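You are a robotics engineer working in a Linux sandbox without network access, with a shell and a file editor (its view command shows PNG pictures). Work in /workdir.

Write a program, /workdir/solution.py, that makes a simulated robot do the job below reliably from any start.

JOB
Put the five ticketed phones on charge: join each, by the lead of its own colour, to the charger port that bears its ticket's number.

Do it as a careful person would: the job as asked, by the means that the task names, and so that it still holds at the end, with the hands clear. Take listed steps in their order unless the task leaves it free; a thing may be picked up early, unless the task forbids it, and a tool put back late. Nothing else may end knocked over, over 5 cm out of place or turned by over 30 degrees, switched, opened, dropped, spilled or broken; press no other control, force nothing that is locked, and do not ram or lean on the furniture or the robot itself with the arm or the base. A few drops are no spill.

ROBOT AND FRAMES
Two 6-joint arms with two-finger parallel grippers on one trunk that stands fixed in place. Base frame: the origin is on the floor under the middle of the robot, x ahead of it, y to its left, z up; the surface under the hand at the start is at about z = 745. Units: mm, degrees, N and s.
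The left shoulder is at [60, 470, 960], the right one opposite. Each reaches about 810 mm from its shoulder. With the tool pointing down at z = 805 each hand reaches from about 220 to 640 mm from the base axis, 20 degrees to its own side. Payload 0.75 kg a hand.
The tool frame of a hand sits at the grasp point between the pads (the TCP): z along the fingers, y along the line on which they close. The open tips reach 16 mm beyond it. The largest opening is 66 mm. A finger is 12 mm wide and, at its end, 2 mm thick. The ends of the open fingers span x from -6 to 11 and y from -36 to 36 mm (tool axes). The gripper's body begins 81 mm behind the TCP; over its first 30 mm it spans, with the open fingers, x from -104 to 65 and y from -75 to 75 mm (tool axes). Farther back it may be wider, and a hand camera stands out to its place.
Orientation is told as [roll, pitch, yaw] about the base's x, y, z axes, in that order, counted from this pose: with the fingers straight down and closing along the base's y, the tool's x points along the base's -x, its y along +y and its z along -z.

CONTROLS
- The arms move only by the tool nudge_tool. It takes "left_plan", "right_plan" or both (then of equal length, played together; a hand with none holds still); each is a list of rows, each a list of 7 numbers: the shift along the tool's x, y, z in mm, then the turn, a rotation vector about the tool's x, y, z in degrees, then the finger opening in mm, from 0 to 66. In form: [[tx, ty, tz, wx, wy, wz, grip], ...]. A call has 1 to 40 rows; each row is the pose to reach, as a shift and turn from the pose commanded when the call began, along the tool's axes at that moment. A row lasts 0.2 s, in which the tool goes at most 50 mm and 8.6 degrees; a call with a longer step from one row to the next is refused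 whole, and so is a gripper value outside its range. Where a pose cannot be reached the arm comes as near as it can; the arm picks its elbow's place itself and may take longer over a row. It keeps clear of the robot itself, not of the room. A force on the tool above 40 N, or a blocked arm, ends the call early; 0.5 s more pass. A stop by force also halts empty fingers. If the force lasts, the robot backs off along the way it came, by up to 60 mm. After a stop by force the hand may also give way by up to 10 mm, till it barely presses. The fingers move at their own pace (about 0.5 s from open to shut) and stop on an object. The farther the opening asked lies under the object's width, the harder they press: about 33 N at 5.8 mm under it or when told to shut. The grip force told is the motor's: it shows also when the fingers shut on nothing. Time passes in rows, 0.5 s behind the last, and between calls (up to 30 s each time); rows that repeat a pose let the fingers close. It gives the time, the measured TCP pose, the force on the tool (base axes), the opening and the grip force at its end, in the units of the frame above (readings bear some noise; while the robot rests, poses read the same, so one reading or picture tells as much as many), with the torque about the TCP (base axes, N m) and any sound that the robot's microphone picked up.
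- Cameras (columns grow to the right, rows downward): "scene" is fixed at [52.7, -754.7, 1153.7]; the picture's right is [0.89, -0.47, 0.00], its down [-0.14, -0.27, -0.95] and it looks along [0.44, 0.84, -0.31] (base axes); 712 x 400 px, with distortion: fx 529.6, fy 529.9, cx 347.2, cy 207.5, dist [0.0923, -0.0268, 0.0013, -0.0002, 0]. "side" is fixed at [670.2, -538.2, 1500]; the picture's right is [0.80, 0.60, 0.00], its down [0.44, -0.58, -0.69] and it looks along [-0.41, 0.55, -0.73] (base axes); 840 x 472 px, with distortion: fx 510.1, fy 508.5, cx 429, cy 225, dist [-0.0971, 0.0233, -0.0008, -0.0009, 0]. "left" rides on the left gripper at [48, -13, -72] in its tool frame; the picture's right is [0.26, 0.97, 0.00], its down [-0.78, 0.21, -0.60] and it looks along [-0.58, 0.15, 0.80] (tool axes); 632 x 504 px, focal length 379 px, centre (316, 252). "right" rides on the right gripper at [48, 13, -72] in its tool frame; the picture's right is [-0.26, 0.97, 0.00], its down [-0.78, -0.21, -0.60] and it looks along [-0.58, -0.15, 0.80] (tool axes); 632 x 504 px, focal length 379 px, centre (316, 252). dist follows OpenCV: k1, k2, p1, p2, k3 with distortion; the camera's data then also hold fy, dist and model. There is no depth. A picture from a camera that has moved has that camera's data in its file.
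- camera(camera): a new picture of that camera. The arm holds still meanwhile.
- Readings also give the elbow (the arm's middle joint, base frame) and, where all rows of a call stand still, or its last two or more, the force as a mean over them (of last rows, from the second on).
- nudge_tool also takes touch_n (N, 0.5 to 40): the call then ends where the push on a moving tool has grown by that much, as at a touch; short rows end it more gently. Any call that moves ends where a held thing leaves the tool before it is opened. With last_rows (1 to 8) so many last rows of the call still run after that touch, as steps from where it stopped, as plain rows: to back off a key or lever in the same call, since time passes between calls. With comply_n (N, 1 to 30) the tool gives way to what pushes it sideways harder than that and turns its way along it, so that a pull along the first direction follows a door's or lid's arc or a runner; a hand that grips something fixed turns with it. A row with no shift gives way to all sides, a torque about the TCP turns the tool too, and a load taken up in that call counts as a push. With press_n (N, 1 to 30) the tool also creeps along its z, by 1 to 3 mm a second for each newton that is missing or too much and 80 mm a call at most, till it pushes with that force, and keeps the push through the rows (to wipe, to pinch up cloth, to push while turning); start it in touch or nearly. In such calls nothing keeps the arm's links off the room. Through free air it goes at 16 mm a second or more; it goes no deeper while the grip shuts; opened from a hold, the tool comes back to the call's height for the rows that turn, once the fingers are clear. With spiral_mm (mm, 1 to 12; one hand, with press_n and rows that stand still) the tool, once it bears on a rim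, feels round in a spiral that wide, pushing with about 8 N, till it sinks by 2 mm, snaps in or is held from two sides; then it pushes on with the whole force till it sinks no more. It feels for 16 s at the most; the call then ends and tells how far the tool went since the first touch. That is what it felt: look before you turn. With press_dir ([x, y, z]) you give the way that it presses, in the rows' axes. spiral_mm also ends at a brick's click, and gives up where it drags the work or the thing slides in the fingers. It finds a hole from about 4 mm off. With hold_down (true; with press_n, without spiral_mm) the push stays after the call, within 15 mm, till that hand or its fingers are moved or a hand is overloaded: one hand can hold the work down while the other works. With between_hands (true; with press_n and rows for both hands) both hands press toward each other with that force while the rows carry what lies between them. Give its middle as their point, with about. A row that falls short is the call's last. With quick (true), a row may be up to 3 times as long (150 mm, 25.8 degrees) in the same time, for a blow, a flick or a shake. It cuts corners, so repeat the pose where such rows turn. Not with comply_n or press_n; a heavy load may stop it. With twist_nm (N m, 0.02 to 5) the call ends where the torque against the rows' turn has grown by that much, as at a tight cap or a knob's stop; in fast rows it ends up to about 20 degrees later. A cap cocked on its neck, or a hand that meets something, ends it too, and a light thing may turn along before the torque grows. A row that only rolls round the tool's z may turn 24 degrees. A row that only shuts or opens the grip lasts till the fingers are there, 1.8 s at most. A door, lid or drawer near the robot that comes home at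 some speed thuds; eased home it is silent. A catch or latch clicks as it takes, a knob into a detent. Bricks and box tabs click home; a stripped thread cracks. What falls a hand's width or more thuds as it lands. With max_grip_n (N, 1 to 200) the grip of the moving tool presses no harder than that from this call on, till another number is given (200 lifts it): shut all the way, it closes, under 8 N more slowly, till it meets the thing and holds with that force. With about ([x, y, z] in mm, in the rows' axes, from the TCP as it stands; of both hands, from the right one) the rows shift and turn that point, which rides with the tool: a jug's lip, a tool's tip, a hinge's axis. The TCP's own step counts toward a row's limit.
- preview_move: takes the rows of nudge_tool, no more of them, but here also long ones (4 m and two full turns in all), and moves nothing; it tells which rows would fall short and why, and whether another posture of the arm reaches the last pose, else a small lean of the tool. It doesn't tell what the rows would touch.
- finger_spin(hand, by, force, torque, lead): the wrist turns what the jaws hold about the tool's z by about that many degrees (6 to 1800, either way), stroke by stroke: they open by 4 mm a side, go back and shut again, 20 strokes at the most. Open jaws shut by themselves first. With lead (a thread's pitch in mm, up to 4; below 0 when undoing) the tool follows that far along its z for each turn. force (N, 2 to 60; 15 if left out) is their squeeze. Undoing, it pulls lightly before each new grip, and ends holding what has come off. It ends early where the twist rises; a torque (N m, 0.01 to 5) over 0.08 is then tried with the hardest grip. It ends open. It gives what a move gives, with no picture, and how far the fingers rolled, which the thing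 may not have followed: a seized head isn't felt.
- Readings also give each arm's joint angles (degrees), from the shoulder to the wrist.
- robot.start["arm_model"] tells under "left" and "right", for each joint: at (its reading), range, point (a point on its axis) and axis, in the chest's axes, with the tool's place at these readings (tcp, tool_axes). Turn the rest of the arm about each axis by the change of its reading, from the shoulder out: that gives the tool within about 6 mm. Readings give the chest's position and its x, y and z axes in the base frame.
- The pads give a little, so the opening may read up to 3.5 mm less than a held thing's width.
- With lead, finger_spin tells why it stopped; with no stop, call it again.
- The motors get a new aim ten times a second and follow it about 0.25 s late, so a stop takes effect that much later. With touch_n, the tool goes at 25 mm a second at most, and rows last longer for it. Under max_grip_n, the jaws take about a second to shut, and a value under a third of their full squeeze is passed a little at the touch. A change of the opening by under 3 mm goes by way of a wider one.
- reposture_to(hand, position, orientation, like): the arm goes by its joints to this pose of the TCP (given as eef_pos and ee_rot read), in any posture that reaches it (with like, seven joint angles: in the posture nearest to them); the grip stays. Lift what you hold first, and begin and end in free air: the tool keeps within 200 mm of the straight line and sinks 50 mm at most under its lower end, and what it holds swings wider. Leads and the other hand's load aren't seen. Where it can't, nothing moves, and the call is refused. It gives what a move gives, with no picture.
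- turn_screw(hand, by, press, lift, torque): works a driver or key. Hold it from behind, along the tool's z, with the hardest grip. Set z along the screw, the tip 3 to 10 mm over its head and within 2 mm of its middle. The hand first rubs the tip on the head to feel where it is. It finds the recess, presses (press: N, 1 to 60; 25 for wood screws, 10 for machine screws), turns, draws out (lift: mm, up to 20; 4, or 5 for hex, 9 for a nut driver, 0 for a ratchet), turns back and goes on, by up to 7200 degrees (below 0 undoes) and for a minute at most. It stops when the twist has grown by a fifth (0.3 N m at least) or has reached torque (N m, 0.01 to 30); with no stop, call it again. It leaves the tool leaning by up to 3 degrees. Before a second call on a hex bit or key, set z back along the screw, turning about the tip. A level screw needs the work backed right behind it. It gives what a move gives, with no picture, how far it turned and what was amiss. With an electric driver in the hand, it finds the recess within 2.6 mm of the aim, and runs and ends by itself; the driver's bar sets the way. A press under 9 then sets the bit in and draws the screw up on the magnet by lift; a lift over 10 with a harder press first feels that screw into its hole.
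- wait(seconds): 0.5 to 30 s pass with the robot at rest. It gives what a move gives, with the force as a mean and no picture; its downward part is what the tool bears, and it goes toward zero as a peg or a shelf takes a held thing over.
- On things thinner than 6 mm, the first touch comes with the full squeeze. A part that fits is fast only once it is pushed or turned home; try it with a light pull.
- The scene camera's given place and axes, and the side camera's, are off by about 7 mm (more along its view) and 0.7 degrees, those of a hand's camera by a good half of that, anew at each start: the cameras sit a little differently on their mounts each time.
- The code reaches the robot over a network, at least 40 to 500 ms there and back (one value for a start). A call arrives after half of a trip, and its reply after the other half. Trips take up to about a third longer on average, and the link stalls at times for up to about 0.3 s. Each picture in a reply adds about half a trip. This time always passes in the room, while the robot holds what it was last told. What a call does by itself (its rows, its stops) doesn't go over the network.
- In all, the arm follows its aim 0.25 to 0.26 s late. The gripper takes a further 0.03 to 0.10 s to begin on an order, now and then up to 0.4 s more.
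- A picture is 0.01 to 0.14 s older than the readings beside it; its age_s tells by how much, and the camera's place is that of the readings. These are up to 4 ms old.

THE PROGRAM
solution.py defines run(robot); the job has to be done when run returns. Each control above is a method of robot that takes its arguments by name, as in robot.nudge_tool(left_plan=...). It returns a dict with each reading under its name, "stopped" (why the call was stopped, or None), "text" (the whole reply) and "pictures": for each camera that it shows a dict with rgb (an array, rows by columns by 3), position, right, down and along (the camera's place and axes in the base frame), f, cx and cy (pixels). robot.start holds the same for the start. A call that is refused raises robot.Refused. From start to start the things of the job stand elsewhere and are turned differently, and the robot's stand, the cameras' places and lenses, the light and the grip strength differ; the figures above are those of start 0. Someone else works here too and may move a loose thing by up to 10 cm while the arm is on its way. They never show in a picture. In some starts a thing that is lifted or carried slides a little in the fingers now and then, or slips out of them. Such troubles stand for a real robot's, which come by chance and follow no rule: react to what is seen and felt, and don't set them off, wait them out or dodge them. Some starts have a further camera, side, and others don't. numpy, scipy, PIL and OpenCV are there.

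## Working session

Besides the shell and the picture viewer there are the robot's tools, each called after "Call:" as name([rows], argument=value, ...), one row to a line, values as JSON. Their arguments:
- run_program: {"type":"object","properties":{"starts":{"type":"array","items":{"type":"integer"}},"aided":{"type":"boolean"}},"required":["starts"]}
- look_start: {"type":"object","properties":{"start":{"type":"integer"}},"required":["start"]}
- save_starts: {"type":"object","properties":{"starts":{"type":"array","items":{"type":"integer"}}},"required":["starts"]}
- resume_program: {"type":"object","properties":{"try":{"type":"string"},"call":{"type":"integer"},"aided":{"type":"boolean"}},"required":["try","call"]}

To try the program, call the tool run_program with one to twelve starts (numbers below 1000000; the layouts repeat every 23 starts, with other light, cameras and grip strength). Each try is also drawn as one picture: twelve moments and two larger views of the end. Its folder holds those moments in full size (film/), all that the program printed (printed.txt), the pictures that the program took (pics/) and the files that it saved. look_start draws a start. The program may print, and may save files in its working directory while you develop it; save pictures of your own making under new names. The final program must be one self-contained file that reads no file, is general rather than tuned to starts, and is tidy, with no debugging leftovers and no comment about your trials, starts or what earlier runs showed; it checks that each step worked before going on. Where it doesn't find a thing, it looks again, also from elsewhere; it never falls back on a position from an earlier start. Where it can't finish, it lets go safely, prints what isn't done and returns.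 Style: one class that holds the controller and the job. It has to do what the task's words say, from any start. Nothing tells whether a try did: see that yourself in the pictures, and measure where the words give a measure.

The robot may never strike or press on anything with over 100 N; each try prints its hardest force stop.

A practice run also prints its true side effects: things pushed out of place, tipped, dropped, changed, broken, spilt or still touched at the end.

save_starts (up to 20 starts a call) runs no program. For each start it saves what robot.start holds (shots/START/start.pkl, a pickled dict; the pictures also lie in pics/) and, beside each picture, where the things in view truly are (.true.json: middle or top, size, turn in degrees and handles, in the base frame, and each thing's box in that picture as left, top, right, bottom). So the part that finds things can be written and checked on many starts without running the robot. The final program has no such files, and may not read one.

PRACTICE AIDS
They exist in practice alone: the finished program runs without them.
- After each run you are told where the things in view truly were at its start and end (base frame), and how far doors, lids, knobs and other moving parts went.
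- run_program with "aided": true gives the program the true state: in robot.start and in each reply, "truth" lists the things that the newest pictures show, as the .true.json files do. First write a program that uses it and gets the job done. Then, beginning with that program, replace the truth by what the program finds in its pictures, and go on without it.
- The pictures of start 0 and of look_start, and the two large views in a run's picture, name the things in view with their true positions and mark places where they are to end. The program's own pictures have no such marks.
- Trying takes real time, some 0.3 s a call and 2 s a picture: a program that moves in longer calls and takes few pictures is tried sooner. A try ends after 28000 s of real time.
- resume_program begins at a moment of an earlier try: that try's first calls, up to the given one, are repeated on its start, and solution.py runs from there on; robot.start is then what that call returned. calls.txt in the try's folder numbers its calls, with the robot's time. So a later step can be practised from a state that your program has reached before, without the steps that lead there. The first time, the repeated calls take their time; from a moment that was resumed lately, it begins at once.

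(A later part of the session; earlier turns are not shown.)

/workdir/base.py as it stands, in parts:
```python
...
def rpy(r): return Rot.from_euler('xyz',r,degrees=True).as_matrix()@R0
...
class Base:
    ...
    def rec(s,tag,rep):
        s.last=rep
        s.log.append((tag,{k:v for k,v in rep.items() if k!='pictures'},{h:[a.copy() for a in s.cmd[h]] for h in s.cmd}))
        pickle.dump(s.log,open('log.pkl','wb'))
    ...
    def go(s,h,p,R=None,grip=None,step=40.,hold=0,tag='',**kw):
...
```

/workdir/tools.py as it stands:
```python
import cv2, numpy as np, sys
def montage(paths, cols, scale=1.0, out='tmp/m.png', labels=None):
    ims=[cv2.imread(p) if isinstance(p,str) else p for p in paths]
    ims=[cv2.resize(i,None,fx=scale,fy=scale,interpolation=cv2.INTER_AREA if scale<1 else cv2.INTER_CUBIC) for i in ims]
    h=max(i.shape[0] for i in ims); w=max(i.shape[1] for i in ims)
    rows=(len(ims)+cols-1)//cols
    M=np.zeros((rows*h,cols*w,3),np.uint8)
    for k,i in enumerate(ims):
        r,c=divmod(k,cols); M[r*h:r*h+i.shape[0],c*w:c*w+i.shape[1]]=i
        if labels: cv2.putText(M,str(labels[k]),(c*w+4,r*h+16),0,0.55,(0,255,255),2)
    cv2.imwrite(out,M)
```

```bash
cd /workdir; ls -R runs/004_start0 | head -50; cut -c1-400 runs/004_start0/printed.txt | head -70; cat runs/004_start0/calls.txt | cut -c1-200
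```

```text
runs/004_start0:
calls.txt
film
film.png
log.pkl
pics
printed.txt
solution.py

runs/004_start0/film:
00_0s.png
01_0s.png
02_5s.png
03_5s.png
04_5s.png
05_5s.png
06_9s.png
07_9s.png
08_9s.png
09_9s.png
10_10s.png
11_10s.png

runs/004_start0/pics:
000_left.json
000_left.png
000_right.json
000_right.png
000_scene.json
000_scene.png
000_side.json
000_side.png
002_left.json
002_left.png
004_left.json
004_left.png
006_left.json
006_left.png
009_left.json
009_left.png
011_left.json
011_left.png
012_scene.json
012_scene.png
013_side.json
013_side.png
['Refused', 'start']
 left t 1.7 cmd [380. 100. 900.] [  0. -30.   0.] err [ 1.7 -0.9  3.1] [-0.3  0.2  0.4] F [-0.1, -1.1, 1.0] w 66.0 None []
time: 1.7
left_eef_pos: [381.7, 99.1, 903.1]
left_ee_rot: [-0.3, -29.8, 0.4]
left_wrist_force: [-0.1, -1.1, 1.0]
left_torque: [0.02, -0.02, 0.0]
left_gripper_width: 66.0
left_grip_force: 0.1
left_joint angles: [59.0, 21.8, 0.0, 96.0, -33.3, 50.8, 78.1]
left_elbow: [145.8, 325.5, 1216.7]
right_eef_pos: [303.8, -181.6, 1095.5]
right_ee_rot: [-1.0, 0.6, 0.3]
right_wrist_force: [0.0, 0.4, -0.1]
right_torque: [0.02, 0.03, 0.04]
right_gripper_width: 66.1
right_grip_force: 0.0
right_joint angles: [49.9, 4.8, 0.0, 77.3, -0.2, 99.1, 49.5]
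right_elbow: [114.7, -405.9, 1255.6]
left joints allow a turn about the tool's z of: [250.0, -90.0]
chest position: [0.2, 0.0, 960.1]
chest axes: [[1.0, 0.0, 0.0], [0.0, 1.0, 0.0], [0.0, 0.0, 1.0]]
dict_keys(['stopped', 'text', 'time', 'left_eef_pos', 'left_ee_rot', 'left_wrist_force', 'left_torque', 'left_gripper_width', 'left_grip_force', 'left_joint angles', 'left_elbow', 'right_eef_pos', 'right_ee_rot', 'right_wrist_force', 'right_torque', 'right_gripper_width', 'right_grip_force', 'right_joint angles', 'right_elbow', "left joints allow a turn about the tool's z of", 'chest position', 'c
taken
dict_keys(['stopped', 'text', 'taken', 'truth', 'pictures'])
[{'name': 'red lead', 'centre': [299.0, -27.0, 747.0], 'corners': [[407.0, -35.0, 749.0], [396.0, 16.0, 749.0], [217.0, -15.0, 747.0], [231.0, -65.0, 747.0]], 'top_z': 749.0}, {'name': 'large red plug', 'centre': [420.0, 20.0, 749.0], 'size': [17.0, 9.0, 35.0], 'yaw': -80.0, 'tilt': 90, 'foot_top_z': [745.0, 754.0]}, {'name': 'small red plug', 'centre': [428.0, -31.0, 749.0], 'size': [12.0, 8.0, 3
 left t 3.4 cmd [430.  30. 830.] [  0. -30.   0.] err [-3.6  0.2 -0.6] [-0.1  0.  -0. ] F [-1.8, 2.8, -0.4] w 66.0 None []
 left t 5.0 cmd [470.  30. 800.] [  0. -30.   0.] err [-1.2  2.4  0.5] [-0.   0.2  0.3] F [-2.3, 2.6, 0.9] w 66.0 None []
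 left t 6.7 cmd [490. 135. 800.] [  0. -30.   0.] err [-1.2 -1.5 -5.2] [0.2 0.8 0.5] F [1.1, -2.3, -2.1] w 66.0 None []
 left t 8.5 cmd [490. 135. 800.] [  0. -30.   0.] err [-1.7 -1.2 -5. ] [ 0.4  0.9 -0.1] F [1.7, -1.7, -1.4] w 11.6 None []
left hand would fall short: row 1 (row 1: joint 2 at its end (1 is at the shoulder); short by 133.0 mm and 0.0 degrees; no clear posture reaches the last pose from here)
1 1.7 s nudge_tool
2 1.9 s camera
3 3.4 s nudge_tool
4 3.7 s camera
5 5.0 s nudge_tool
6 5.2 s camera
7 6.7 s nudge_tool
8 7.0 s camera
9 8.5 s nudge_tool
10 8.7 s camera
11 9.2 s camera
12 9.5 s camera
13 9.9 s preview_move
```

```bash
cd /workdir; python3 -c "
from tools import *
montage([f'runs/004_start0/pics/{n}.png' for n in ['002_left','004_left','006_left','009_left','011_left','012_scene']],3,1.0,'tmp/m3.png')
"
```

```text
(no output)
```

View /workdir/tmp/m3.png

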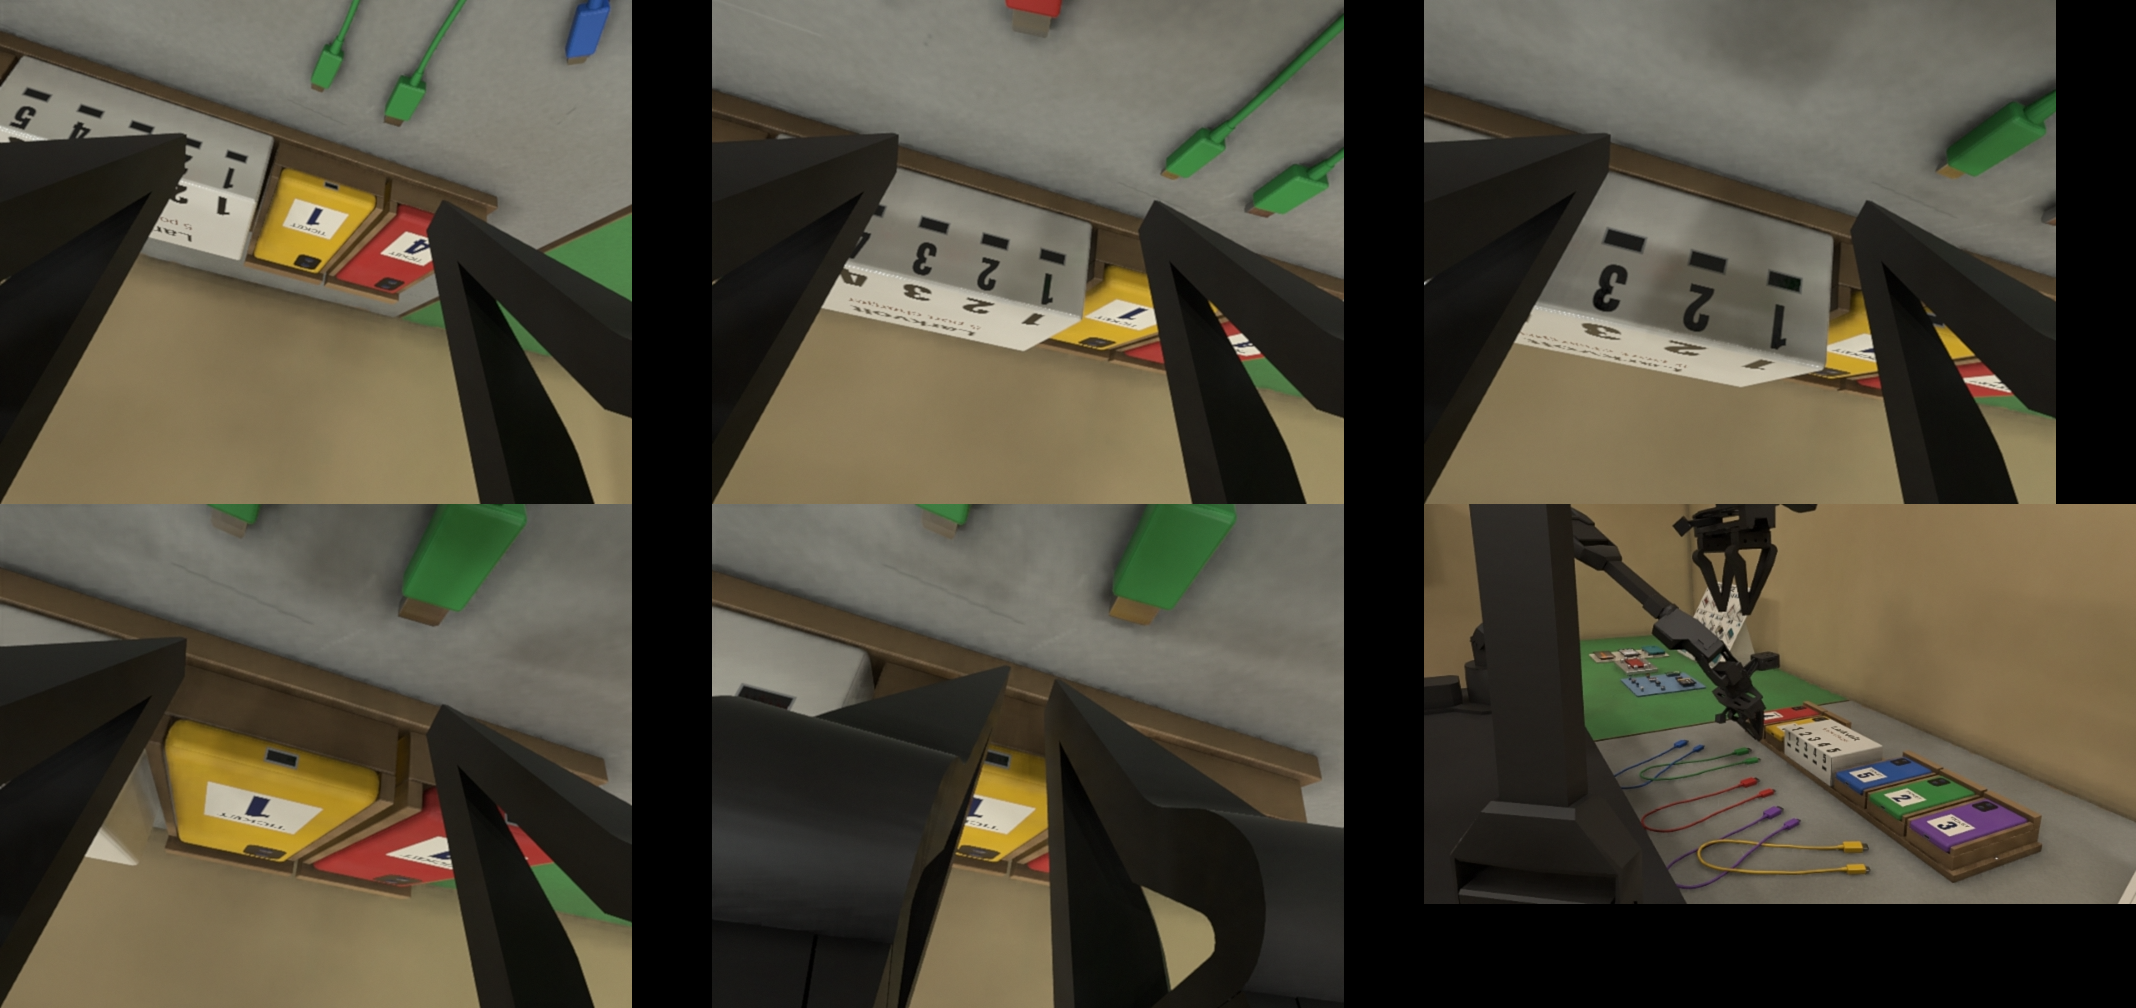

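```bash
cd /workdir; python3 -c "
from tools import *
import numpy as np
out=[]
for h in ['left','right']:
    acc=np.zeros((504,632,3),np.uint8)+255
    for i in range(23):
        im=cv2.imread(f'shots/{i}/pics/000_{h}.png')
        m=(im.max(2)<55).astype(np.uint8)
        m=cv2.morphologyEx(m,cv2.MORPH_OPEN,np.ones((5,5)))
        n,l,st,_=cv2.connectedComponentsWithStats(m)
        m=np.isin(l,[k for k in range(1,n) if st[k,4]>5000]).astype(np.uint8)
        cs,_=cv2.findContours(m,cv2.RETR_LIST,cv2.CHAIN_APPROX_NONE)
        cv2.drawContours(acc,cs,-1,[int(x) for x in np.random.randint(0,200,3)],1)
    out.append(acc)
montage(out,2,1.4,'tmp/m3.png')
import json
for i in range(6): print([ (json.load(open(f'shots/{i}/pics/000_{h}.json'))['f'],json.load(open(f'shots/{i}/pics/000_{h}.json'))['cx']) for h in ['left','right']])
import pickle
from base import *
for i in range(6):
  d=pickle.load(open(f'shots/{i}/start.pkl','rb'))
  for h in ['left','right']:
    R=rpy(d[h+'_ee_rot']);p=np.array(d[h+'_eef_pos']);c=d['pictures'][h]
    print(i,h,(R.T@(c['position']-p)).round(1),(R.T@c['right']).round(3),(R.T@c['down']).round(3),(R.T@c['along']).round(3))
"
```

```text
[(379.0, 316.0), (379.0, 316.0)]
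[(379.0, 316.0), (379.0, 316.0)]
[(379.0, 316.0), (379.0, 316.0)]
[(379.0, 316.0), (379.0, 316.0)]
[(379.0, 316.0), (379.0, 316.0)]
[(379.0, 316.0), (379.0, 316.0)]
0 left [ 48.3 -12.1 -73. ] [ 0.256  0.967 -0.001] [-0.776  0.205 -0.597] [-0.576  0.154  0.803]
0 right [ 47.7  13.1 -71.7] [-0.256  0.967 -0.001] [-0.776 -0.205 -0.596] [-0.576 -0.152  0.803]
1 left [ 48.5 -13.1 -73. ] [ 0.255  0.967 -0.001] [-0.775  0.204 -0.597] [-0.577  0.153  0.802]
1 right [ 49.   12.4 -71.4] [-0.256  0.967 -0.001] [-0.775 -0.206 -0.598] [-0.578 -0.152  0.802]
2 left [ 48.8 -12.9 -73. ] [0.256 0.967 0.   ] [-0.776  0.206 -0.597] [-0.577  0.152  0.803]
2 right [ 48.4  13.2 -71.6] [-0.255  0.967  0.001] [-0.776 -0.204 -0.597] [-0.577 -0.153  0.802]
3 left [ 49.2 -12.7 -72.9] [ 0.255  0.967 -0.001] [-0.776  0.205 -0.596] [-0.576  0.153  0.803]
3 right [ 48.9  13.4 -72.1] [-0.257  0.967 -0.   ] [-0.775 -0.206 -0.597] [-0.577 -0.153  0.802]
4 left [ 48.5 -12.  -72.9] [0.256 0.967 0.001] [-0.776  0.206 -0.596] [-0.576  0.152  0.803]
4 right [ 47.8  13.3 -72.3] [-0.256  0.967  0.001] [-0.776 -0.205 -0.596] [-0.576 -0.154  0.803]
5 left [ 48.2 -12.1 -72.9] [0.254 0.967 0.   ] [-0.777  0.205 -0.596] [-0.576  0.151  0.803]
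5 right [ 48.1  13.6 -71.9] [-0.257  0.966  0.001] [-0.776 -0.206 -0.596] [-0.576 -0.154  0.803]
```

View /workdir/tmp/m3.png

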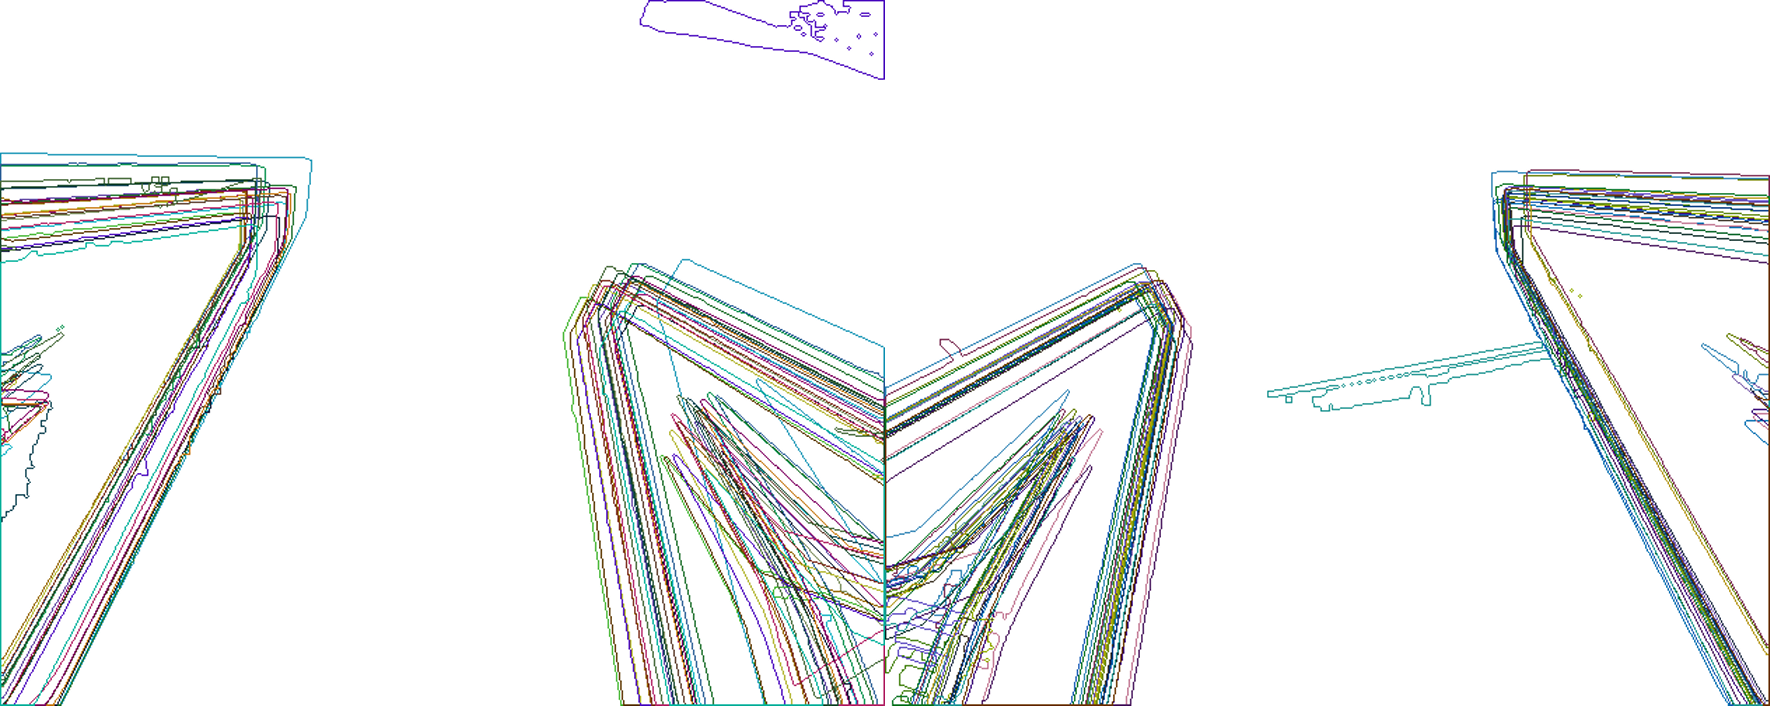

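```bash
cd /workdir; cat base.py > solution.py; cat >> solution.py <<'EOF'
def run(robot):
    b=Base(robot)
    rng=np.random.default_rng(1)
    T={t['name']:t for t in robot.start['truth']}
    b.go('right',[330,-330,1020],rpy([0,0,0]))
    for h,sg in (('left',1),('right',-1)):
        poses=[(360,200,1000,0,0,0),(400,100,950,0,-10,0),(400,20,920,0,-25,-15),(420,200,880,0,-20,10),(440,280,850,0,-30,0),(470,220,820,0,-30,0),(490,140,810,0,-30,0),
               (470,90,810,0,-30,0),(460,40,810,0,-35,0),(450,0,820,0,-40,0),(430,30,850,10,-30,-20),(450,100,830,-10,-30,20),(440,120,880,0,-5,0),(480,200,850,0,0,0),(380,150,800,0,-40,0),(400,250,800,0,-30,-25),(400,50,800,0,-30,25)]
        for x,y,z,r,p,w in poses:
            b.go(h,[x,sg*y,z],rpy([sg*r,p,sg*w]),hold=2); rep=robot.camera(camera=h); b.rec('pic',{**b.last,'cam':{k:v for k,v in rep['pictures'][h].items() if k!='rgb'}})
        for g in (40,24,17,12,0):
            b.go(h,[440,sg*120,900],rpy([0,-30,0]),grip=g,hold=3); rep=robot.camera(camera=h); b.rec('pic',{**b.last,'cam':{k:v for k,v in rep['pictures'][h].items() if k!='rgb'}})
        b.go(h,[330,sg*330,1020],rpy([0,0,0]),grip=66)
EOF
sed -i "s/if k!='pictures'}/if k not in('pictures','truth')}/" base.py solution.py
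```

```text
(no output)
```

Call:
run_program(starts=[2,4], aided=true)

```text
start 2: the program ran to its end; ended at 106 s after 91 calls; force stops 0; side effects: none; picture: runs/005_start2/film.png
truly, at the start (base frame, mm): red lead middle [301.0, -35.0, 749.0]; large red plug middle [400.0, 25.0, 749.0], turned -77.0 degrees; small red plug middle [440.0, -19.0, 749.0], turned -80.0 degrees; yellow lead middle [359.0, -283.0, 747.0]; large yellow plug middle [483.0, -245.0, 749.0], turned -85.0 degrees; small yellow plug middle [488.0, -297.0, 749.0], turned -85.0 degrees; blue lead middle [299.0, 313.0, 747.0]; large blue plug middle [427.0, 292.0, 749.0], turned -111.0 degrees; small blue plug middle [408.0, 243.0, 749.0], turned -111.0 degrees; green lead middle [302.0, 144.0, 747.0]; large green plug middle [419.0, 198.0, 749.0], turned -77.0 degrees; small green plug middle [430.0, 148.0, 749.0], turned -77.0 degrees; purple lead middle [314.0, -67.0, 747.0]; large purple plug middle [443.0, -75.0, 749.0], turned -101.0 degrees; small purple plug middle [429.0, -125.0, 749.0], turned -107.0 degrees; blue phone middle [600.0, -75.0, 785.0], turned -90.0 degrees
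truly, at the end (base frame, mm): red lead middle [301.0, -35.0, 749.0]; large red plug middle [400.0, 25.0, 749.0], turned -77.0 degrees; small red plug middle [440.0, -19.0, 749.0], turned -80.0 degrees; yellow lead middle [359.0, -283.0, 747.0]; large yellow plug middle [483.0, -245.0, 749.0], turned -85.0 degrees; small yellow plug middle [488.0, -297.0, 749.0], turned -85.0 degrees; blue lead middle [299.0, 313.0, 747.0]; large blue plug middle [427.0, 292.0, 749.0], turned -111.0 degrees; small blue plug middle [408.0, 243.0, 749.0], turned -111.0 degrees; green lead middle [302.0, 144.0, 747.0]; large green plug middle [419.0, 198.0, 749.0], turned -77.0 degrees; small green plug middle [430.0, 148.0, 749.0], turned -77.0 degrees; purple lead middle [314.0, -67.0, 747.0]; large purple plug middle [443.0, -75.0, 749.0], turned -101.0 degrees; small purple plug middle [429.0, -125.0, 749.0], turned -107.0 degrees; stained battery middle [390.0, -480.0, 761.0], turned -90.0 degrees
 62.3 cmd [ 420. -200.  880.] [  0. -20. -10.] err [-0.6  0.7 -4.2] [-0.3  0.6  0.7] F [2.1, 1.7, -1.1] w 66.1 None []
 right t 64.4 cmd [ 440. -280.  850.] [  0. -30.   0.] err [-2.   4.3 -4. ] [-0.1  0.5  0.7] F [1.4, 1.1, -1.3] w 66.1 None []
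 right t 66.3 cmd [ 470. -220.  820.] [  0. -30.   0.] err [-2.6 -0.2 -0.4] [-0.   0.1  0.3] F [-0.8, -1.6, 1.6] w 66.1 None []
 right t 68.5 cmd [ 490. -140.  810.] [  0. -30.   0.] err [-0.1 -0.6  1.3] [ 0.2  0.1 -0.3] F [-0.4, -1.8, 0.3] w 66.1 None []
 right t 70.4 cmd [470. -90. 810.] [  0. -30.   0.] err [ 0.8 -0.5  2.1] [-0.3  0.1  0.6] F [-2.0, -2.6, 0.0] w 66.1 None []
 right t 72.3 cmd [460. -40. 810.] [  0. -35.   0.] err [0.1 0.8 0. ] [0.1 0.2 0.3] F [-2.0, -3.1, 0.6] w 66.1 None []
 right t 74.2 cmd [450.   0. 820.] [  0. -40.   0.] err [ 0.7 -0.2  0.4] [-0.5  0.2  0.3] F [-1.6, -2.7, 0.8] w 66.1 None []
 right t 76.4 cmd [430. -30. 850.] [-10. -30.  20.] err [ -0.8   2.1 -10.1] [-0.6  0.6  0.4] F [2.0, 2.2, -1.6] w 66.1 None []
 right t 78.9 cmd [ 450. -100.  830.] [ 10. -30. -20.] err [-0.7  1.3 -7.6] [-1.1  0.3  0.8] F [1.3, 2.7, -0.9] w 66.1 None []
 right t 81.4 cmd [ 440. -120.  880.] [ 0. -5.  0.] err [-2.6  1.5  0.2] [0.3 0.2 0.2] F [-1.5, -2.3, -0.2] w 66.1 None []
 right t 83.5 cmd [ 480. -200.  850.] [0. 0. 0.] err [0.1 1.  3.8] [ 0.2  0.3 -0.3] F [-2.5, -0.6, -0.6] w 66.1 None []
 right t 86.3 cmd [ 380. -150.  800.] [  0. -40.   0.] err [4.9 3.3 6.7] [ 1.  -0.2 -0.4] F [0.7, 0.2, 0.4] w 66.1 None []
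 right t 88.8 cmd [ 400. -250.  800.] [  0. -30.  25.] err [-0.5  4.2 -2.5] [ 0.3  0.1 -0.2] F [0.6, 0.1, -1.3] w 66.1 None []
 right t 91.9 cmd [400. -50. 800.] [ -0. -30. -25.] err [ 1.6 -1.1  1.6] [-0.3  0.1  0.4] F [-1.4, -2.9, 1.5] w 66.1 None []
 right t 94.5 cmd [ 440. -120.  900.] [  0. -30.   0.] err [ 0.1 -0.7 -6. ] [-0.4  0.5 -0.1] F [1.6, 2.4, -0.4] w 40.0 None []
 right t 96.6 cmd [ 440. -120.  900.] [  0. -30.   0.] err [-0.7 -0.6 -5.8] [-0.4  0.6  0.3] F [1.4, 2.6, -1.7] w 23.5 None []
 right t 98.8 cmd [ 440. -120.  900.] [  0. -30.   0.] err [-0.1 -0.6 -5.2] [-0.5  0.3  0.4] F [1.6, 1.7, 0.1] w 16.8 None []
 right t 100.9 cmd [ 440. -120.  900.] [  0. -30.   0.] err [-0.5 -0.9 -5.2] [-0.5  0.4  0.3] F [1.5, 1.3, -1.0] w 12.0 None []
 right t 103.0 cmd [ 440. -120.  900.] [  0. -30.   0.] err [-0.8 -1.5 -5.1] [-0.5  0.6  0.2] F [-0.1, 0.5, -1.1] w 0.0 None []
 right t 105.5 cmd [ 330. -330. 1020.] [0. 0. 0.] err [ 2.4  2.3 -1.4] [ 0.4 -0.3 -0. ] F [1.5, 0.8, 0.4] w 66.2 None []

start 4: the program ran to its end; ended at 109 s after 91 calls; force stops 0; side effects: none; picture: runs/005_start4/film.png
truly, at the start (base frame, mm): red lead middle [290.0, -80.0, 749.0]; large red plug middle [390.0, 10.0, 749.0], turned -64.0 degrees; small red plug middle [409.0, -47.0, 749.0], turned -54.0 degrees; yellow lead middle [324.0, -335.0, 747.0]; large yellow plug middle [444.0, -285.0, 749.0], turned -79.0 degrees; small yellow plug middle [453.0, -336.0, 749.0], turned -79.0 degrees; blue lead middle [295.0, 267.0, 748.0]; large blue plug middle [422.0, 253.0, 749.0], turned -104.0 degrees; small blue plug middle [409.0, 203.0, 749.0], turned -111.0 degrees; green lead middle [355.0, 180.0, 748.0]; large green plug middle [475.0, 159.0, 749.0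], turned -115.0 degrees; small green plug middle [468.0, 107.0, 749.0], turned -107.0 degrees; purple lead middle [271.0, -103.0, 748.0]; large purple plug middle [400.0, -118.0, 750.0], turned -105.0 degrees; small purple plug middle [383.0, -165.0, 749.0], turned -106.0 degrees; yellow phone middle [600.0, 135.0, 785.0], turned -90.0 degrees
truly, at the end (base frame, mm): red lead middle [290.0, -80.0, 749.0]; large red plug middle [390.0, 10.0, 749.0], turned -64.0 degrees; small red plug middle [409.0, -47.0, 749.0], turned -54.0 degrees; yellow lead middle [324.0, -335.0, 747.0]; large yellow plug middle [444.0, -285.0, 749.0], turned -79.0 degrees; small yellow plug middle [453.0, -336.0, 749.0], turned -79.0 degrees; blue lead middle [295.0, 267.0, 748.0]; large blue plug middle [422.0, 253.0, 749.0], turned -104.0 degrees; small blue plug middle [409.0, 203.0, 749.0], turned -111.0 degrees; green lead middle [355.0, 180.0, 748.0]; large green plug middle [475.0, 159.0, 749.0], turned -115.0 degrees; small green plug middle [468.0, 107.0, 749.0], turned -107.0 degrees; purple lead middle [271.0, -103.0, 748.0]; large purple plug middle [400.0, -118.0, 750.0], turned -105.0 degrees; small purple plug middle [383.0, -165.0, 749.0], turned -106.0 degrees; stained battery middle [390.0, -530.0, 761.0], turned -90.0 degrees
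 420. -200.  880.] [  0. -20. -10.] err [-1.2  1.7 -6.4] [-0.4  0.4  0.4] F [1.5, 1.3, -0.9] w 65.9 None []
 right t 66.3 cmd [ 440. -280.  850.] [  0. -30.   0.] err [-2.5  4.  -2.9] [-0.4  0.7  0.5] F [2.0, 1.1, -1.0] w 65.9 None []
 right t 68.4 cmd [ 470. -220.  820.] [  0. -30.   0.] err [-4.  -1.7  2.5] [-0.1  0.2  0.1] F [-1.6, -1.5, 0.6] w 65.9 None []
 right t 70.6 cmd [ 490. -140.  810.] [  0. -30.   0.] err [-2.5 -0.6  2.2] [-0.   0.2 -0.4] F [-2.6, -2.3, 0.4] w 65.9 None []
 right t 72.6 cmd [470. -90. 810.] [  0. -30.   0.] err [-1.  -1.3  1.3] [-0.5  0.1  0.5] F [-1.8, -1.5, 2.0] w 65.9 None []
 right t 74.5 cmd [460. -40. 810.] [  0. -35.   0.] err [-1.2 -0.8  0.4] [-0.5  0.4  0.5] F [-1.1, -2.5, -0.1] w 65.9 None []
 right t 76.5 cmd [450.   0. 820.] [  0. -40.   0.] err [-0.4 -1.8 -0.4] [-0.8  0.2  0.8] F [-2.0, -3.2, 0.4] w 65.9 None []
 right t 78.7 cmd [430. -30. 850.] [-10. -30.  20.] err [ -1.3   2.4 -11.8] [-0.5  0.7  0.3] F [1.6, 3.8, -1.5] w 65.9 None []
 right t 81.3 cmd [ 450. -100.  830.] [ 10. -30. -20.] err [-0.7  0.1 -9.1] [-1.3  0.5  0.9] F [1.2, 1.7, -0.7] w 65.9 None []
 right t 84.0 cmd [ 440. -120.  880.] [ 0. -5.  0.] err [-2.9  0.2 -0.5] [-0.2  0.1 -0.2] F [-2.6, -1.5, -0.9] w 65.9 None []
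 right t 86.2 cmd [ 480. -200.  850.] [0. 0. 0.] err [1.6 3.  3.2] [ 0.5 -0.4 -0.2] F [-0.4, 0.4, 0.3] w 65.9 None []
 right t 89.0 cmd [ 380. -150.  800.] [  0. -40.   0.] err [4.4 1.3 4.9] [ 0.8 -0.4 -0.6] F [0.4, 0.3, 0.3] w 65.9 None []
 right t 91.4 cmd [ 400. -250.  800.] [  0. -30.  25.] err [-0.4  2.2 -3.6] [ 0.5  0.2 -0.5] F [1.9, 1.5, -2.2] w 65.9 None []
 right t 94.7 cmd [400. -50. 800.] [ -0. -30. -25.] err [ 1.3 -1.7  1.3] [-0.5  0.   0.2] F [-0.9, -3.1, 0.6] w 65.9 None []
 right t 97.3 cmd [ 440. -120.  900.] [  0. -30.   0.] err [ 0.9  1.1 -6.3] [-0.5  0.5 -0.2] F [0.8, 1.5, -0.6] w 40.0 None []
 right t 99.5 cmd [ 440. -120.  900.] [  0. -30.   0.] err [ 0.8  1.5 -6.8] [-0.3  0.4 -0. ] F [1.6, 1.9, 0.0] w 24.1 None []
 right t 101.7 cmd [ 440. -120.  900.] [  0. -30.   0.] err [-0.8 -0.6 -7.2] [-1.1  0.9  0.1] F [-0.9, 0.4, -1.6] w 17.0 None []
 right t 103.8 cmd [ 440. -120.  900.] [  0. -30.   0.] err [-0.4  0.5 -6.6] [-0.7  0.8  0.3] F [-0.4, 0.2, -1.2] w 12.2 None []
 right t 106.0 cmd [ 440. -120.  900.] [  0. -30.   0.] err [-0.2  0.4 -6.2] [-0.7  0.7  0.3] F [0.6, -0.2, -1.1] w 0.1 None []
 right t 108.6 cmd [ 330. -330. 1020.] [0. 0. 0.] err [ 4.   3.5 -2.2] [ 0.5 -0.1 -0.3] F [1.5, 1.7, 1.5] w 65.4 None []
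```

```bash
cd /workdir; ls runs; cut -c1-200 runs/*start2/printed.txt | head -50
```

```text
003_start7
004_start0
005_start2
005_start4
 right t 1.9 cmd [ 330. -330. 1020.] [0. 0. 0.] err [ 0.8  3.4 -1.5] [ 0.2  0.2 -0.2] F [1.6, 1.1, 0.0] w 66.1 None []
 left t 3.7 cmd [ 360.  200. 1000.] [0. 0. 0.] err [-0.6 -1.9 -2.6] [0.1 0.5 0.2] F [2.3, -1.8, 0.6] w 65.7 None []
 left t 5.8 cmd [400. 100. 950.] [  0. -10.   0.] err [-4.1  4.4 -0.5] [ 0.1  0.6 -0.2] F [-1.9, 1.8, -0.7] w 65.7 None []
 left t 8.1 cmd [400.  20. 920.] [  0. -25. -15.] err [-1.7  2.7  0.2] [0.4 0.6 0.1] F [-1.9, 2.3, -0.1] w 65.7 None []
 left t 10.7 cmd [420. 200. 880.] [ -0. -20.  10.] err [-2.2 -1.7 -3.8] [ 0.4  0.6 -0.3] F [1.3, -2.0, -0.8] w 65.7 None []
 left t 12.8 cmd [440. 280. 850.] [  0. -30.   0.] err [-1.  -0.6 -1.8] [-0.   0.6  0.2] F [1.8, -1.0, -1.8] w 65.7 None []
 left t 14.7 cmd [470. 220. 820.] [  0. -30.   0.] err [-1.4  0.5  1. ] [-0.1  0.3  0.1] F [-1.6, 1.6, 0.2] w 65.7 None []
 left t 16.9 cmd [490. 140. 810.] [  0. -30.   0.] err [-0.1  2.5  2.8] [-0.1  0.3  0.5] F [-1.4, 2.5, 0.7] w 65.7 None []
 left t 18.8 cmd [470.  90. 810.] [  0. -30.   0.] err [0.3 1.6 1.8] [ 0.4  0.2 -0.3] F [-2.0, 2.5, -0.4] w 65.7 None []
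 left t 20.8 cmd [460.  40. 810.] [  0. -35.   0.] err [-0.3  0.2 -0.4] [ 0.3  0.1 -0. ] F [-2.0, 3.0, 0.4] w 65.7 None []
 left t 22.7 cmd [450.   0. 820.] [  0. -40.   0.] err [-1.9  1.1  0.4] [ 0.4  0.4 -0.2] F [-1.2, 2.5, 0.6] w 65.7 None []
 left t 24.8 cmd [430.  30. 850.] [ 10. -30. -20.] err [-2.9 -2.  -9.8] [ 0.4  0.8 -0.4] F [1.3, -3.6, -0.6] w 65.7 None []
 left t 27.4 cmd [450. 100. 830.] [-10. -30.  20.] err [-1.2 -0.6 -8.1] [ 0.9  0.5 -0.5] F [1.6, -1.0, -0.4] w 65.7 None []
 left t 29.9 cmd [440. 120. 880.] [ 0. -5.  0.] err [-2.3 -0.2  0.2] [-0.2  0.4  0. ] F [-3.0, 3.2, -0.4] w 65.7 None []
 left t 32.0 cmd [480. 200. 850.] [0. 0. 0.] err [ 1.8 -4.5  5.6] [-0.7 -0.3  0.2] F [-0.2, 0.8, 0.1] w 65.7 None []
 left t 34.7 cmd [380. 150. 800.] [  0. -40.   0.] err [ 3.6 -4.1  6.2] [-1.1 -0.2  0.8] F [-0.8, -0.2, 0.6] w 65.7 None []
 left t 37.0 cmd [400. 250. 800.] [ -0. -30. -25.] err [ 0.1 -2.3 -2.8] [-0.3  0.1  0.3] F [0.9, -0.7, -1.5] w 65.7 None []
 left t 40.2 cmd [400.  50. 800.] [  0. -30.  25.] err [0.4 1.3 2.7] [ 0.3 -0.  -0.2] F [-0.9, 3.6, 0.6] w 65.7 None []
 left t 42.8 cmd [440. 120. 900.] [  0. -30.   0.] err [ 0.5 -2.3 -5.3] [ 0.5  0.7 -0.2] F [1.7, -3.9, -0.3] w 39.8 None []
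 left t 44.8 cmd [440. 120. 900.] [  0. -30.   0.] err [ 0.  -2.4 -6.1] [ 0.4  0.6 -0.3] F [1.4, -1.3, -0.9] w 24.1 None []
 left t 46.8 cmd [440. 120. 900.] [  0. -30.   0.] err [-0.2 -1.1 -6. ] [ 0.7  0.7 -0.3] F [0.4, -1.4, -0.7] w 17.1 None []
 left t 48.7 cmd [440. 120. 900.] [  0. -30.   0.] err [-0.2 -1.1 -5.8] [ 0.7  0.7 -0.2] F [1.4, -1.1, -0.8] w 11.8 None []
 left t 50.8 cmd [440. 120. 900.] [  0. -30.   0.] err [-0.2 -1.  -5.5] [ 0.7  0.7 -0.2] F [1.4, -1.1, 0.4] w 0.2 None []
 left t 53.3 cmd [ 330.  330. 1020.] [0. 0. 0.] err [ 3.2 -2.5  0.3] [-0.7 -0.2  0.2] F [1.5, -0.9, 0.9] w 65.3 None []
 right t 55.3 cmd [ 360. -200. 1000.] [0. 0. 0.] err [-1.9 -1.9  0.1] [0.2 0.1 0.1] F [-1.5, -2.1, -0.3] w 66.1 None []
 right t 57.4 cmd [ 400. -100.  950.] [  0. -10.   0.] err [-2.7 -1.8  3.1] [-0.2  0.4  0.4] F [-2.7, -3.5, 0.1] w 66.1 None []
 right t 59.7 cmd [400. -20. 920.] [ -0. -25.  15.] err [-0.3 -3.5  1. ] [-0.2  0.3 -0.1] F [-1.7, -2.2, -0.5] w 66.1 None []
 right t 62.3 cmd [ 420. -200.  880.] [  0. -20. -10.] err [-0.6  0.7 -4.2] [-0.3  0.6  0.7] F [2.1, 1.7, -1.1] w 66.1 None []
 right t 64.4 cmd [ 440. -280.  850.] [  0. -30.   0.] err [-2.   4.3 -4. ] [-0.1  0.5  0.7] F [1.4, 1.1, -1.3] w 66.1 None []
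 right t 66.3 cmd [ 470. -220.  820.] [  0. -30.   0.] err [-2.6 -0.2 -0.4] [-0.   0.1  0.3] F [-0.8, -1.6, 1.6] w 66.1 None []
 right t 68.5 cmd [ 490. -140.  810.] [  0. -30.   0.] err [-0.1 -0.6  1.3] [ 0.2  0.1 -0.3] F [-0.4, -1.8, 0.3] w 66.1 None []
 right t 70.4 cmd [470. -90. 810.] [  0. -30.   0.] err [ 0.8 -0.5  2.1] [-0.3  0.1  0.6] F [-2.0, -2.6, 0.0] w 66.1 None []
 right t 72.3 cmd [460. -40. 810.] [  0. -35.   0.] err [0.1 0.8 0. ] [0.1 0.2 0.3] F [-2.0, -3.1, 0.6] w 66.1 None []
 right t 74.2 cmd [450.   0. 820.] [  0. -40.   0.] err [ 0.7 -0.2  0.4] [-0.5  0.2  0.3] F [-1.6, -2.7, 0.8] w 66.1 None []
 right t 76.4 cmd [430. -30. 850.] [-10. -30.  20.] err [ -0.8   2.1 -10.1] [-0.6  0.6  0.4] F [2.0, 2.2, -1.6] w 66.1 None []
 right t 78.9 cmd [ 450. -100.  830.] [ 10. -30. -20.] err [-0.7  1.3 -7.6] [-1.1  0.3  0.8] F [1.3, 2.7, -0.9] w 66.1 None []
 right t 81.4 cmd [ 440. -120.  880.] [ 0. -5.  0.] err [-2.6  1.5  0.2] [0.3 0.2 0.2] F [-1.5, -2.3, -0.2] w 66.1 None []
 right t 83.5 cmd [ 480. -200.  850.] [0. 0. 0.] err [0.1 1.  3.8] [ 0.2  0.3 -0.3] F [-2.5, -0.6, -0.6] w 66.1 None []
 right t 86.3 cmd [ 380. -150.  800.] [  0. -40.   0.] err [4.9 3.3 6.7] [ 1.  -0.2 -0.4] F [0.7, 0.2, 0.4] w 66.1 None []
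 right t 88.8 cmd [ 400. -250.  800.] [  0. -30.  25.] err [-0.5  4.2 -2.5] [ 0.3  0.1 -0.2] F [0.6, 0.1, -1.3] w 66.1 None []
 right t 91.9 cmd [400. -50. 800.] [ -0. -30. -25.] err [ 1.6 -1.1  1.6] [-0.3  0.1  0.4] F [-1.4, -2.9, 1.5] w 66.1 None []
 right t 94.5 cmd [ 440. -120.  900.] [  0. -30.   0.] err [ 0.1 -0.7 -6. ] [-0.4  0.5 -0.1] F [1.6, 2.4, -0.4] w 40.0 None []
 right t 96.6 cmd [ 440. -120.  900.] [  0. -30.   0.] err [-0.7 -0.6 -5.8] [-0.4  0.6  0.3] F [1.4, 2.6, -1.7] w 23.5 None []
 right t 98.8 cmd [ 440. -120.  900.] [  0. -30.   0.] err [-0.1 -0.6 -5.2] [-0.5  0.3  0.4] F [1.6, 1.7, 0.1] w 16.8 None []
 right t 100.9 cmd [ 440. -120.  900.] [  0. -30.   0.] err [-0.5 -0.9 -5.2] [-0.5  0.4  0.3] F [1.5, 1.3, -1.0] w 12.0 None []
 right t 103.0 cmd [ 440. -120.  900.] [  0. -30.   0.] err [-0.8 -1.5 -5.1] [-0.5  0.6  0.2] F [-0.1, 0.5, -1.1] w 0.0 None []
 right t 105.5 cmd [ 330. -330. 1020.] [0. 0. 0.] err [ 2.4  2.3 -1.4] [ 0.4 -0.3 -0. ] F [1.5, 0.8, 0.4] w 66.2 None []
```

```bash
cd /workdir; python3 -c "
from tools import *
import glob
fs=sorted(glob.glob('runs/005_start2/pics/*_left.png'))[1:]
montage([cv2.imread(f)[::-1,::-1] for f in fs[:20]],5,0.62,'tmp/m3.png',[f[-12:-9] for f in fs])
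"
```

```text
(no output)
```

View /workdir/tmp/m3.png

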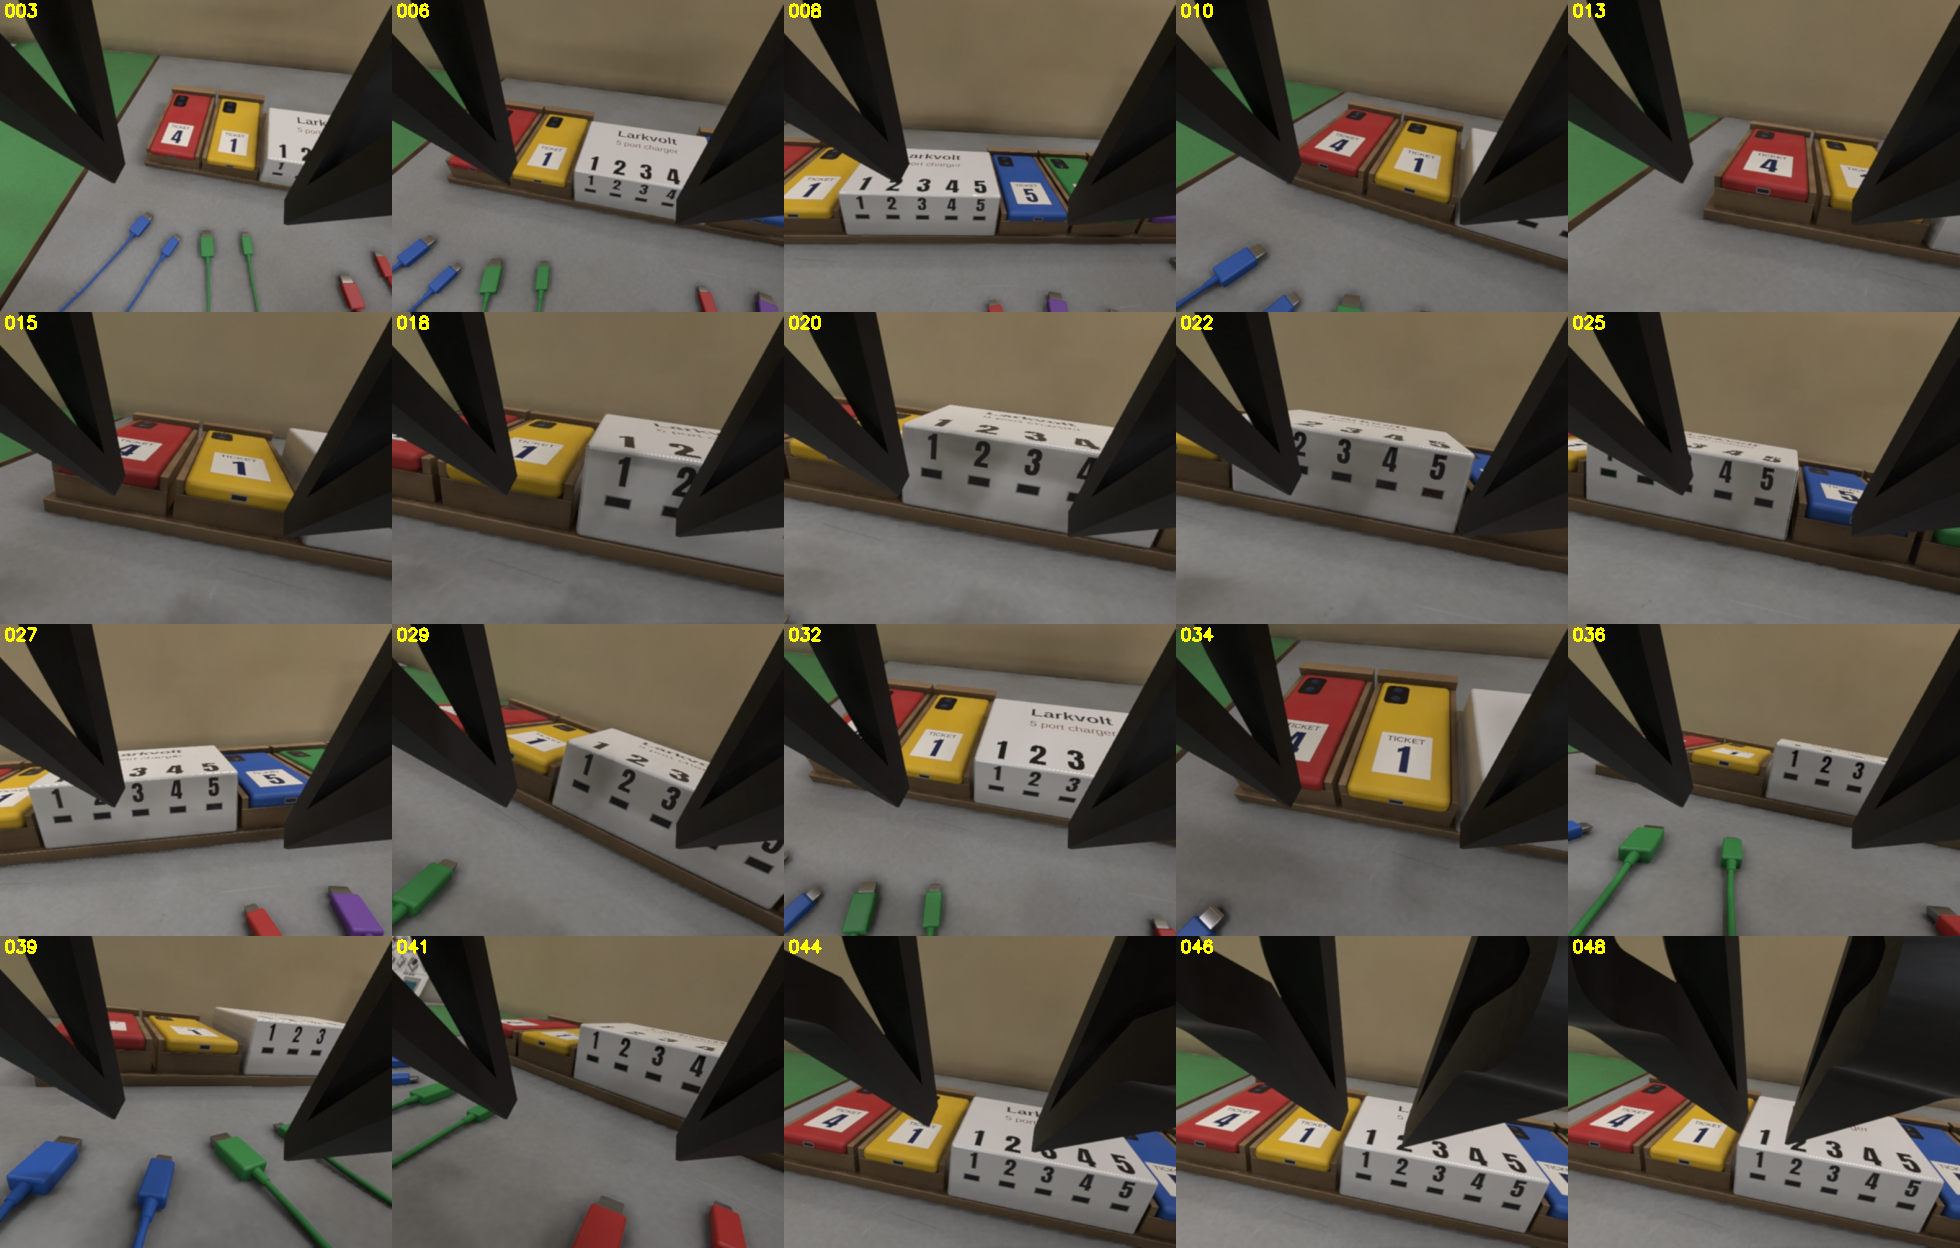

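```bash
cd /workdir; cat >> tools.py <<'EOF'
def zoom(path,x0,y0,x1,y1,s,grid=20,gain=1.0):
    im=cv2.imread(path) if isinstance(path,str) else path
    M=np.array([[s,0,-x0*s+0],[0,s,-y0*s+0]],float)
    z=cv2.warpAffine(im,M,(int((x1-x0)*s),int((y1-y0)*s)),flags=cv2.INTER_CUBIC)
    z=np.clip(z*gain,0,255).astype(np.uint8)
    if grid:
        for x in range((x0//grid+1)*grid,x1,grid):
            cv2.line(z,(int((x-x0)*s),0),(int((x-x0)*s),8),(0,255,255),1); cv2.putText(z,str(x),(int((x-x0)*s)+2,20),0,0.4,(0,255,255),1)
        for y in range((y0//grid+1)*grid,y1,grid):
            cv2.line(z,(0,int((y-y0)*s)),(8,int((y-y0)*s)),(0,255,255),1); cv2.putText(z,str(y),(10,int((y-y0)*s)+4),0,0.4,(0,255,255),1)
    return z
EOF
python3 -c "
from tools import *
a=zoom('runs/005_start2/pics/008_left.png',130,90,630,290,3.6,gain=1.3)
b=zoom('runs/005_start2/pics/018_left.png',130,70,630,350,3.6,gain=1.4)
cv2.imwrite('tmp/m3.png',np.vstack([a,b]))
"
```

```text
(no output)
```

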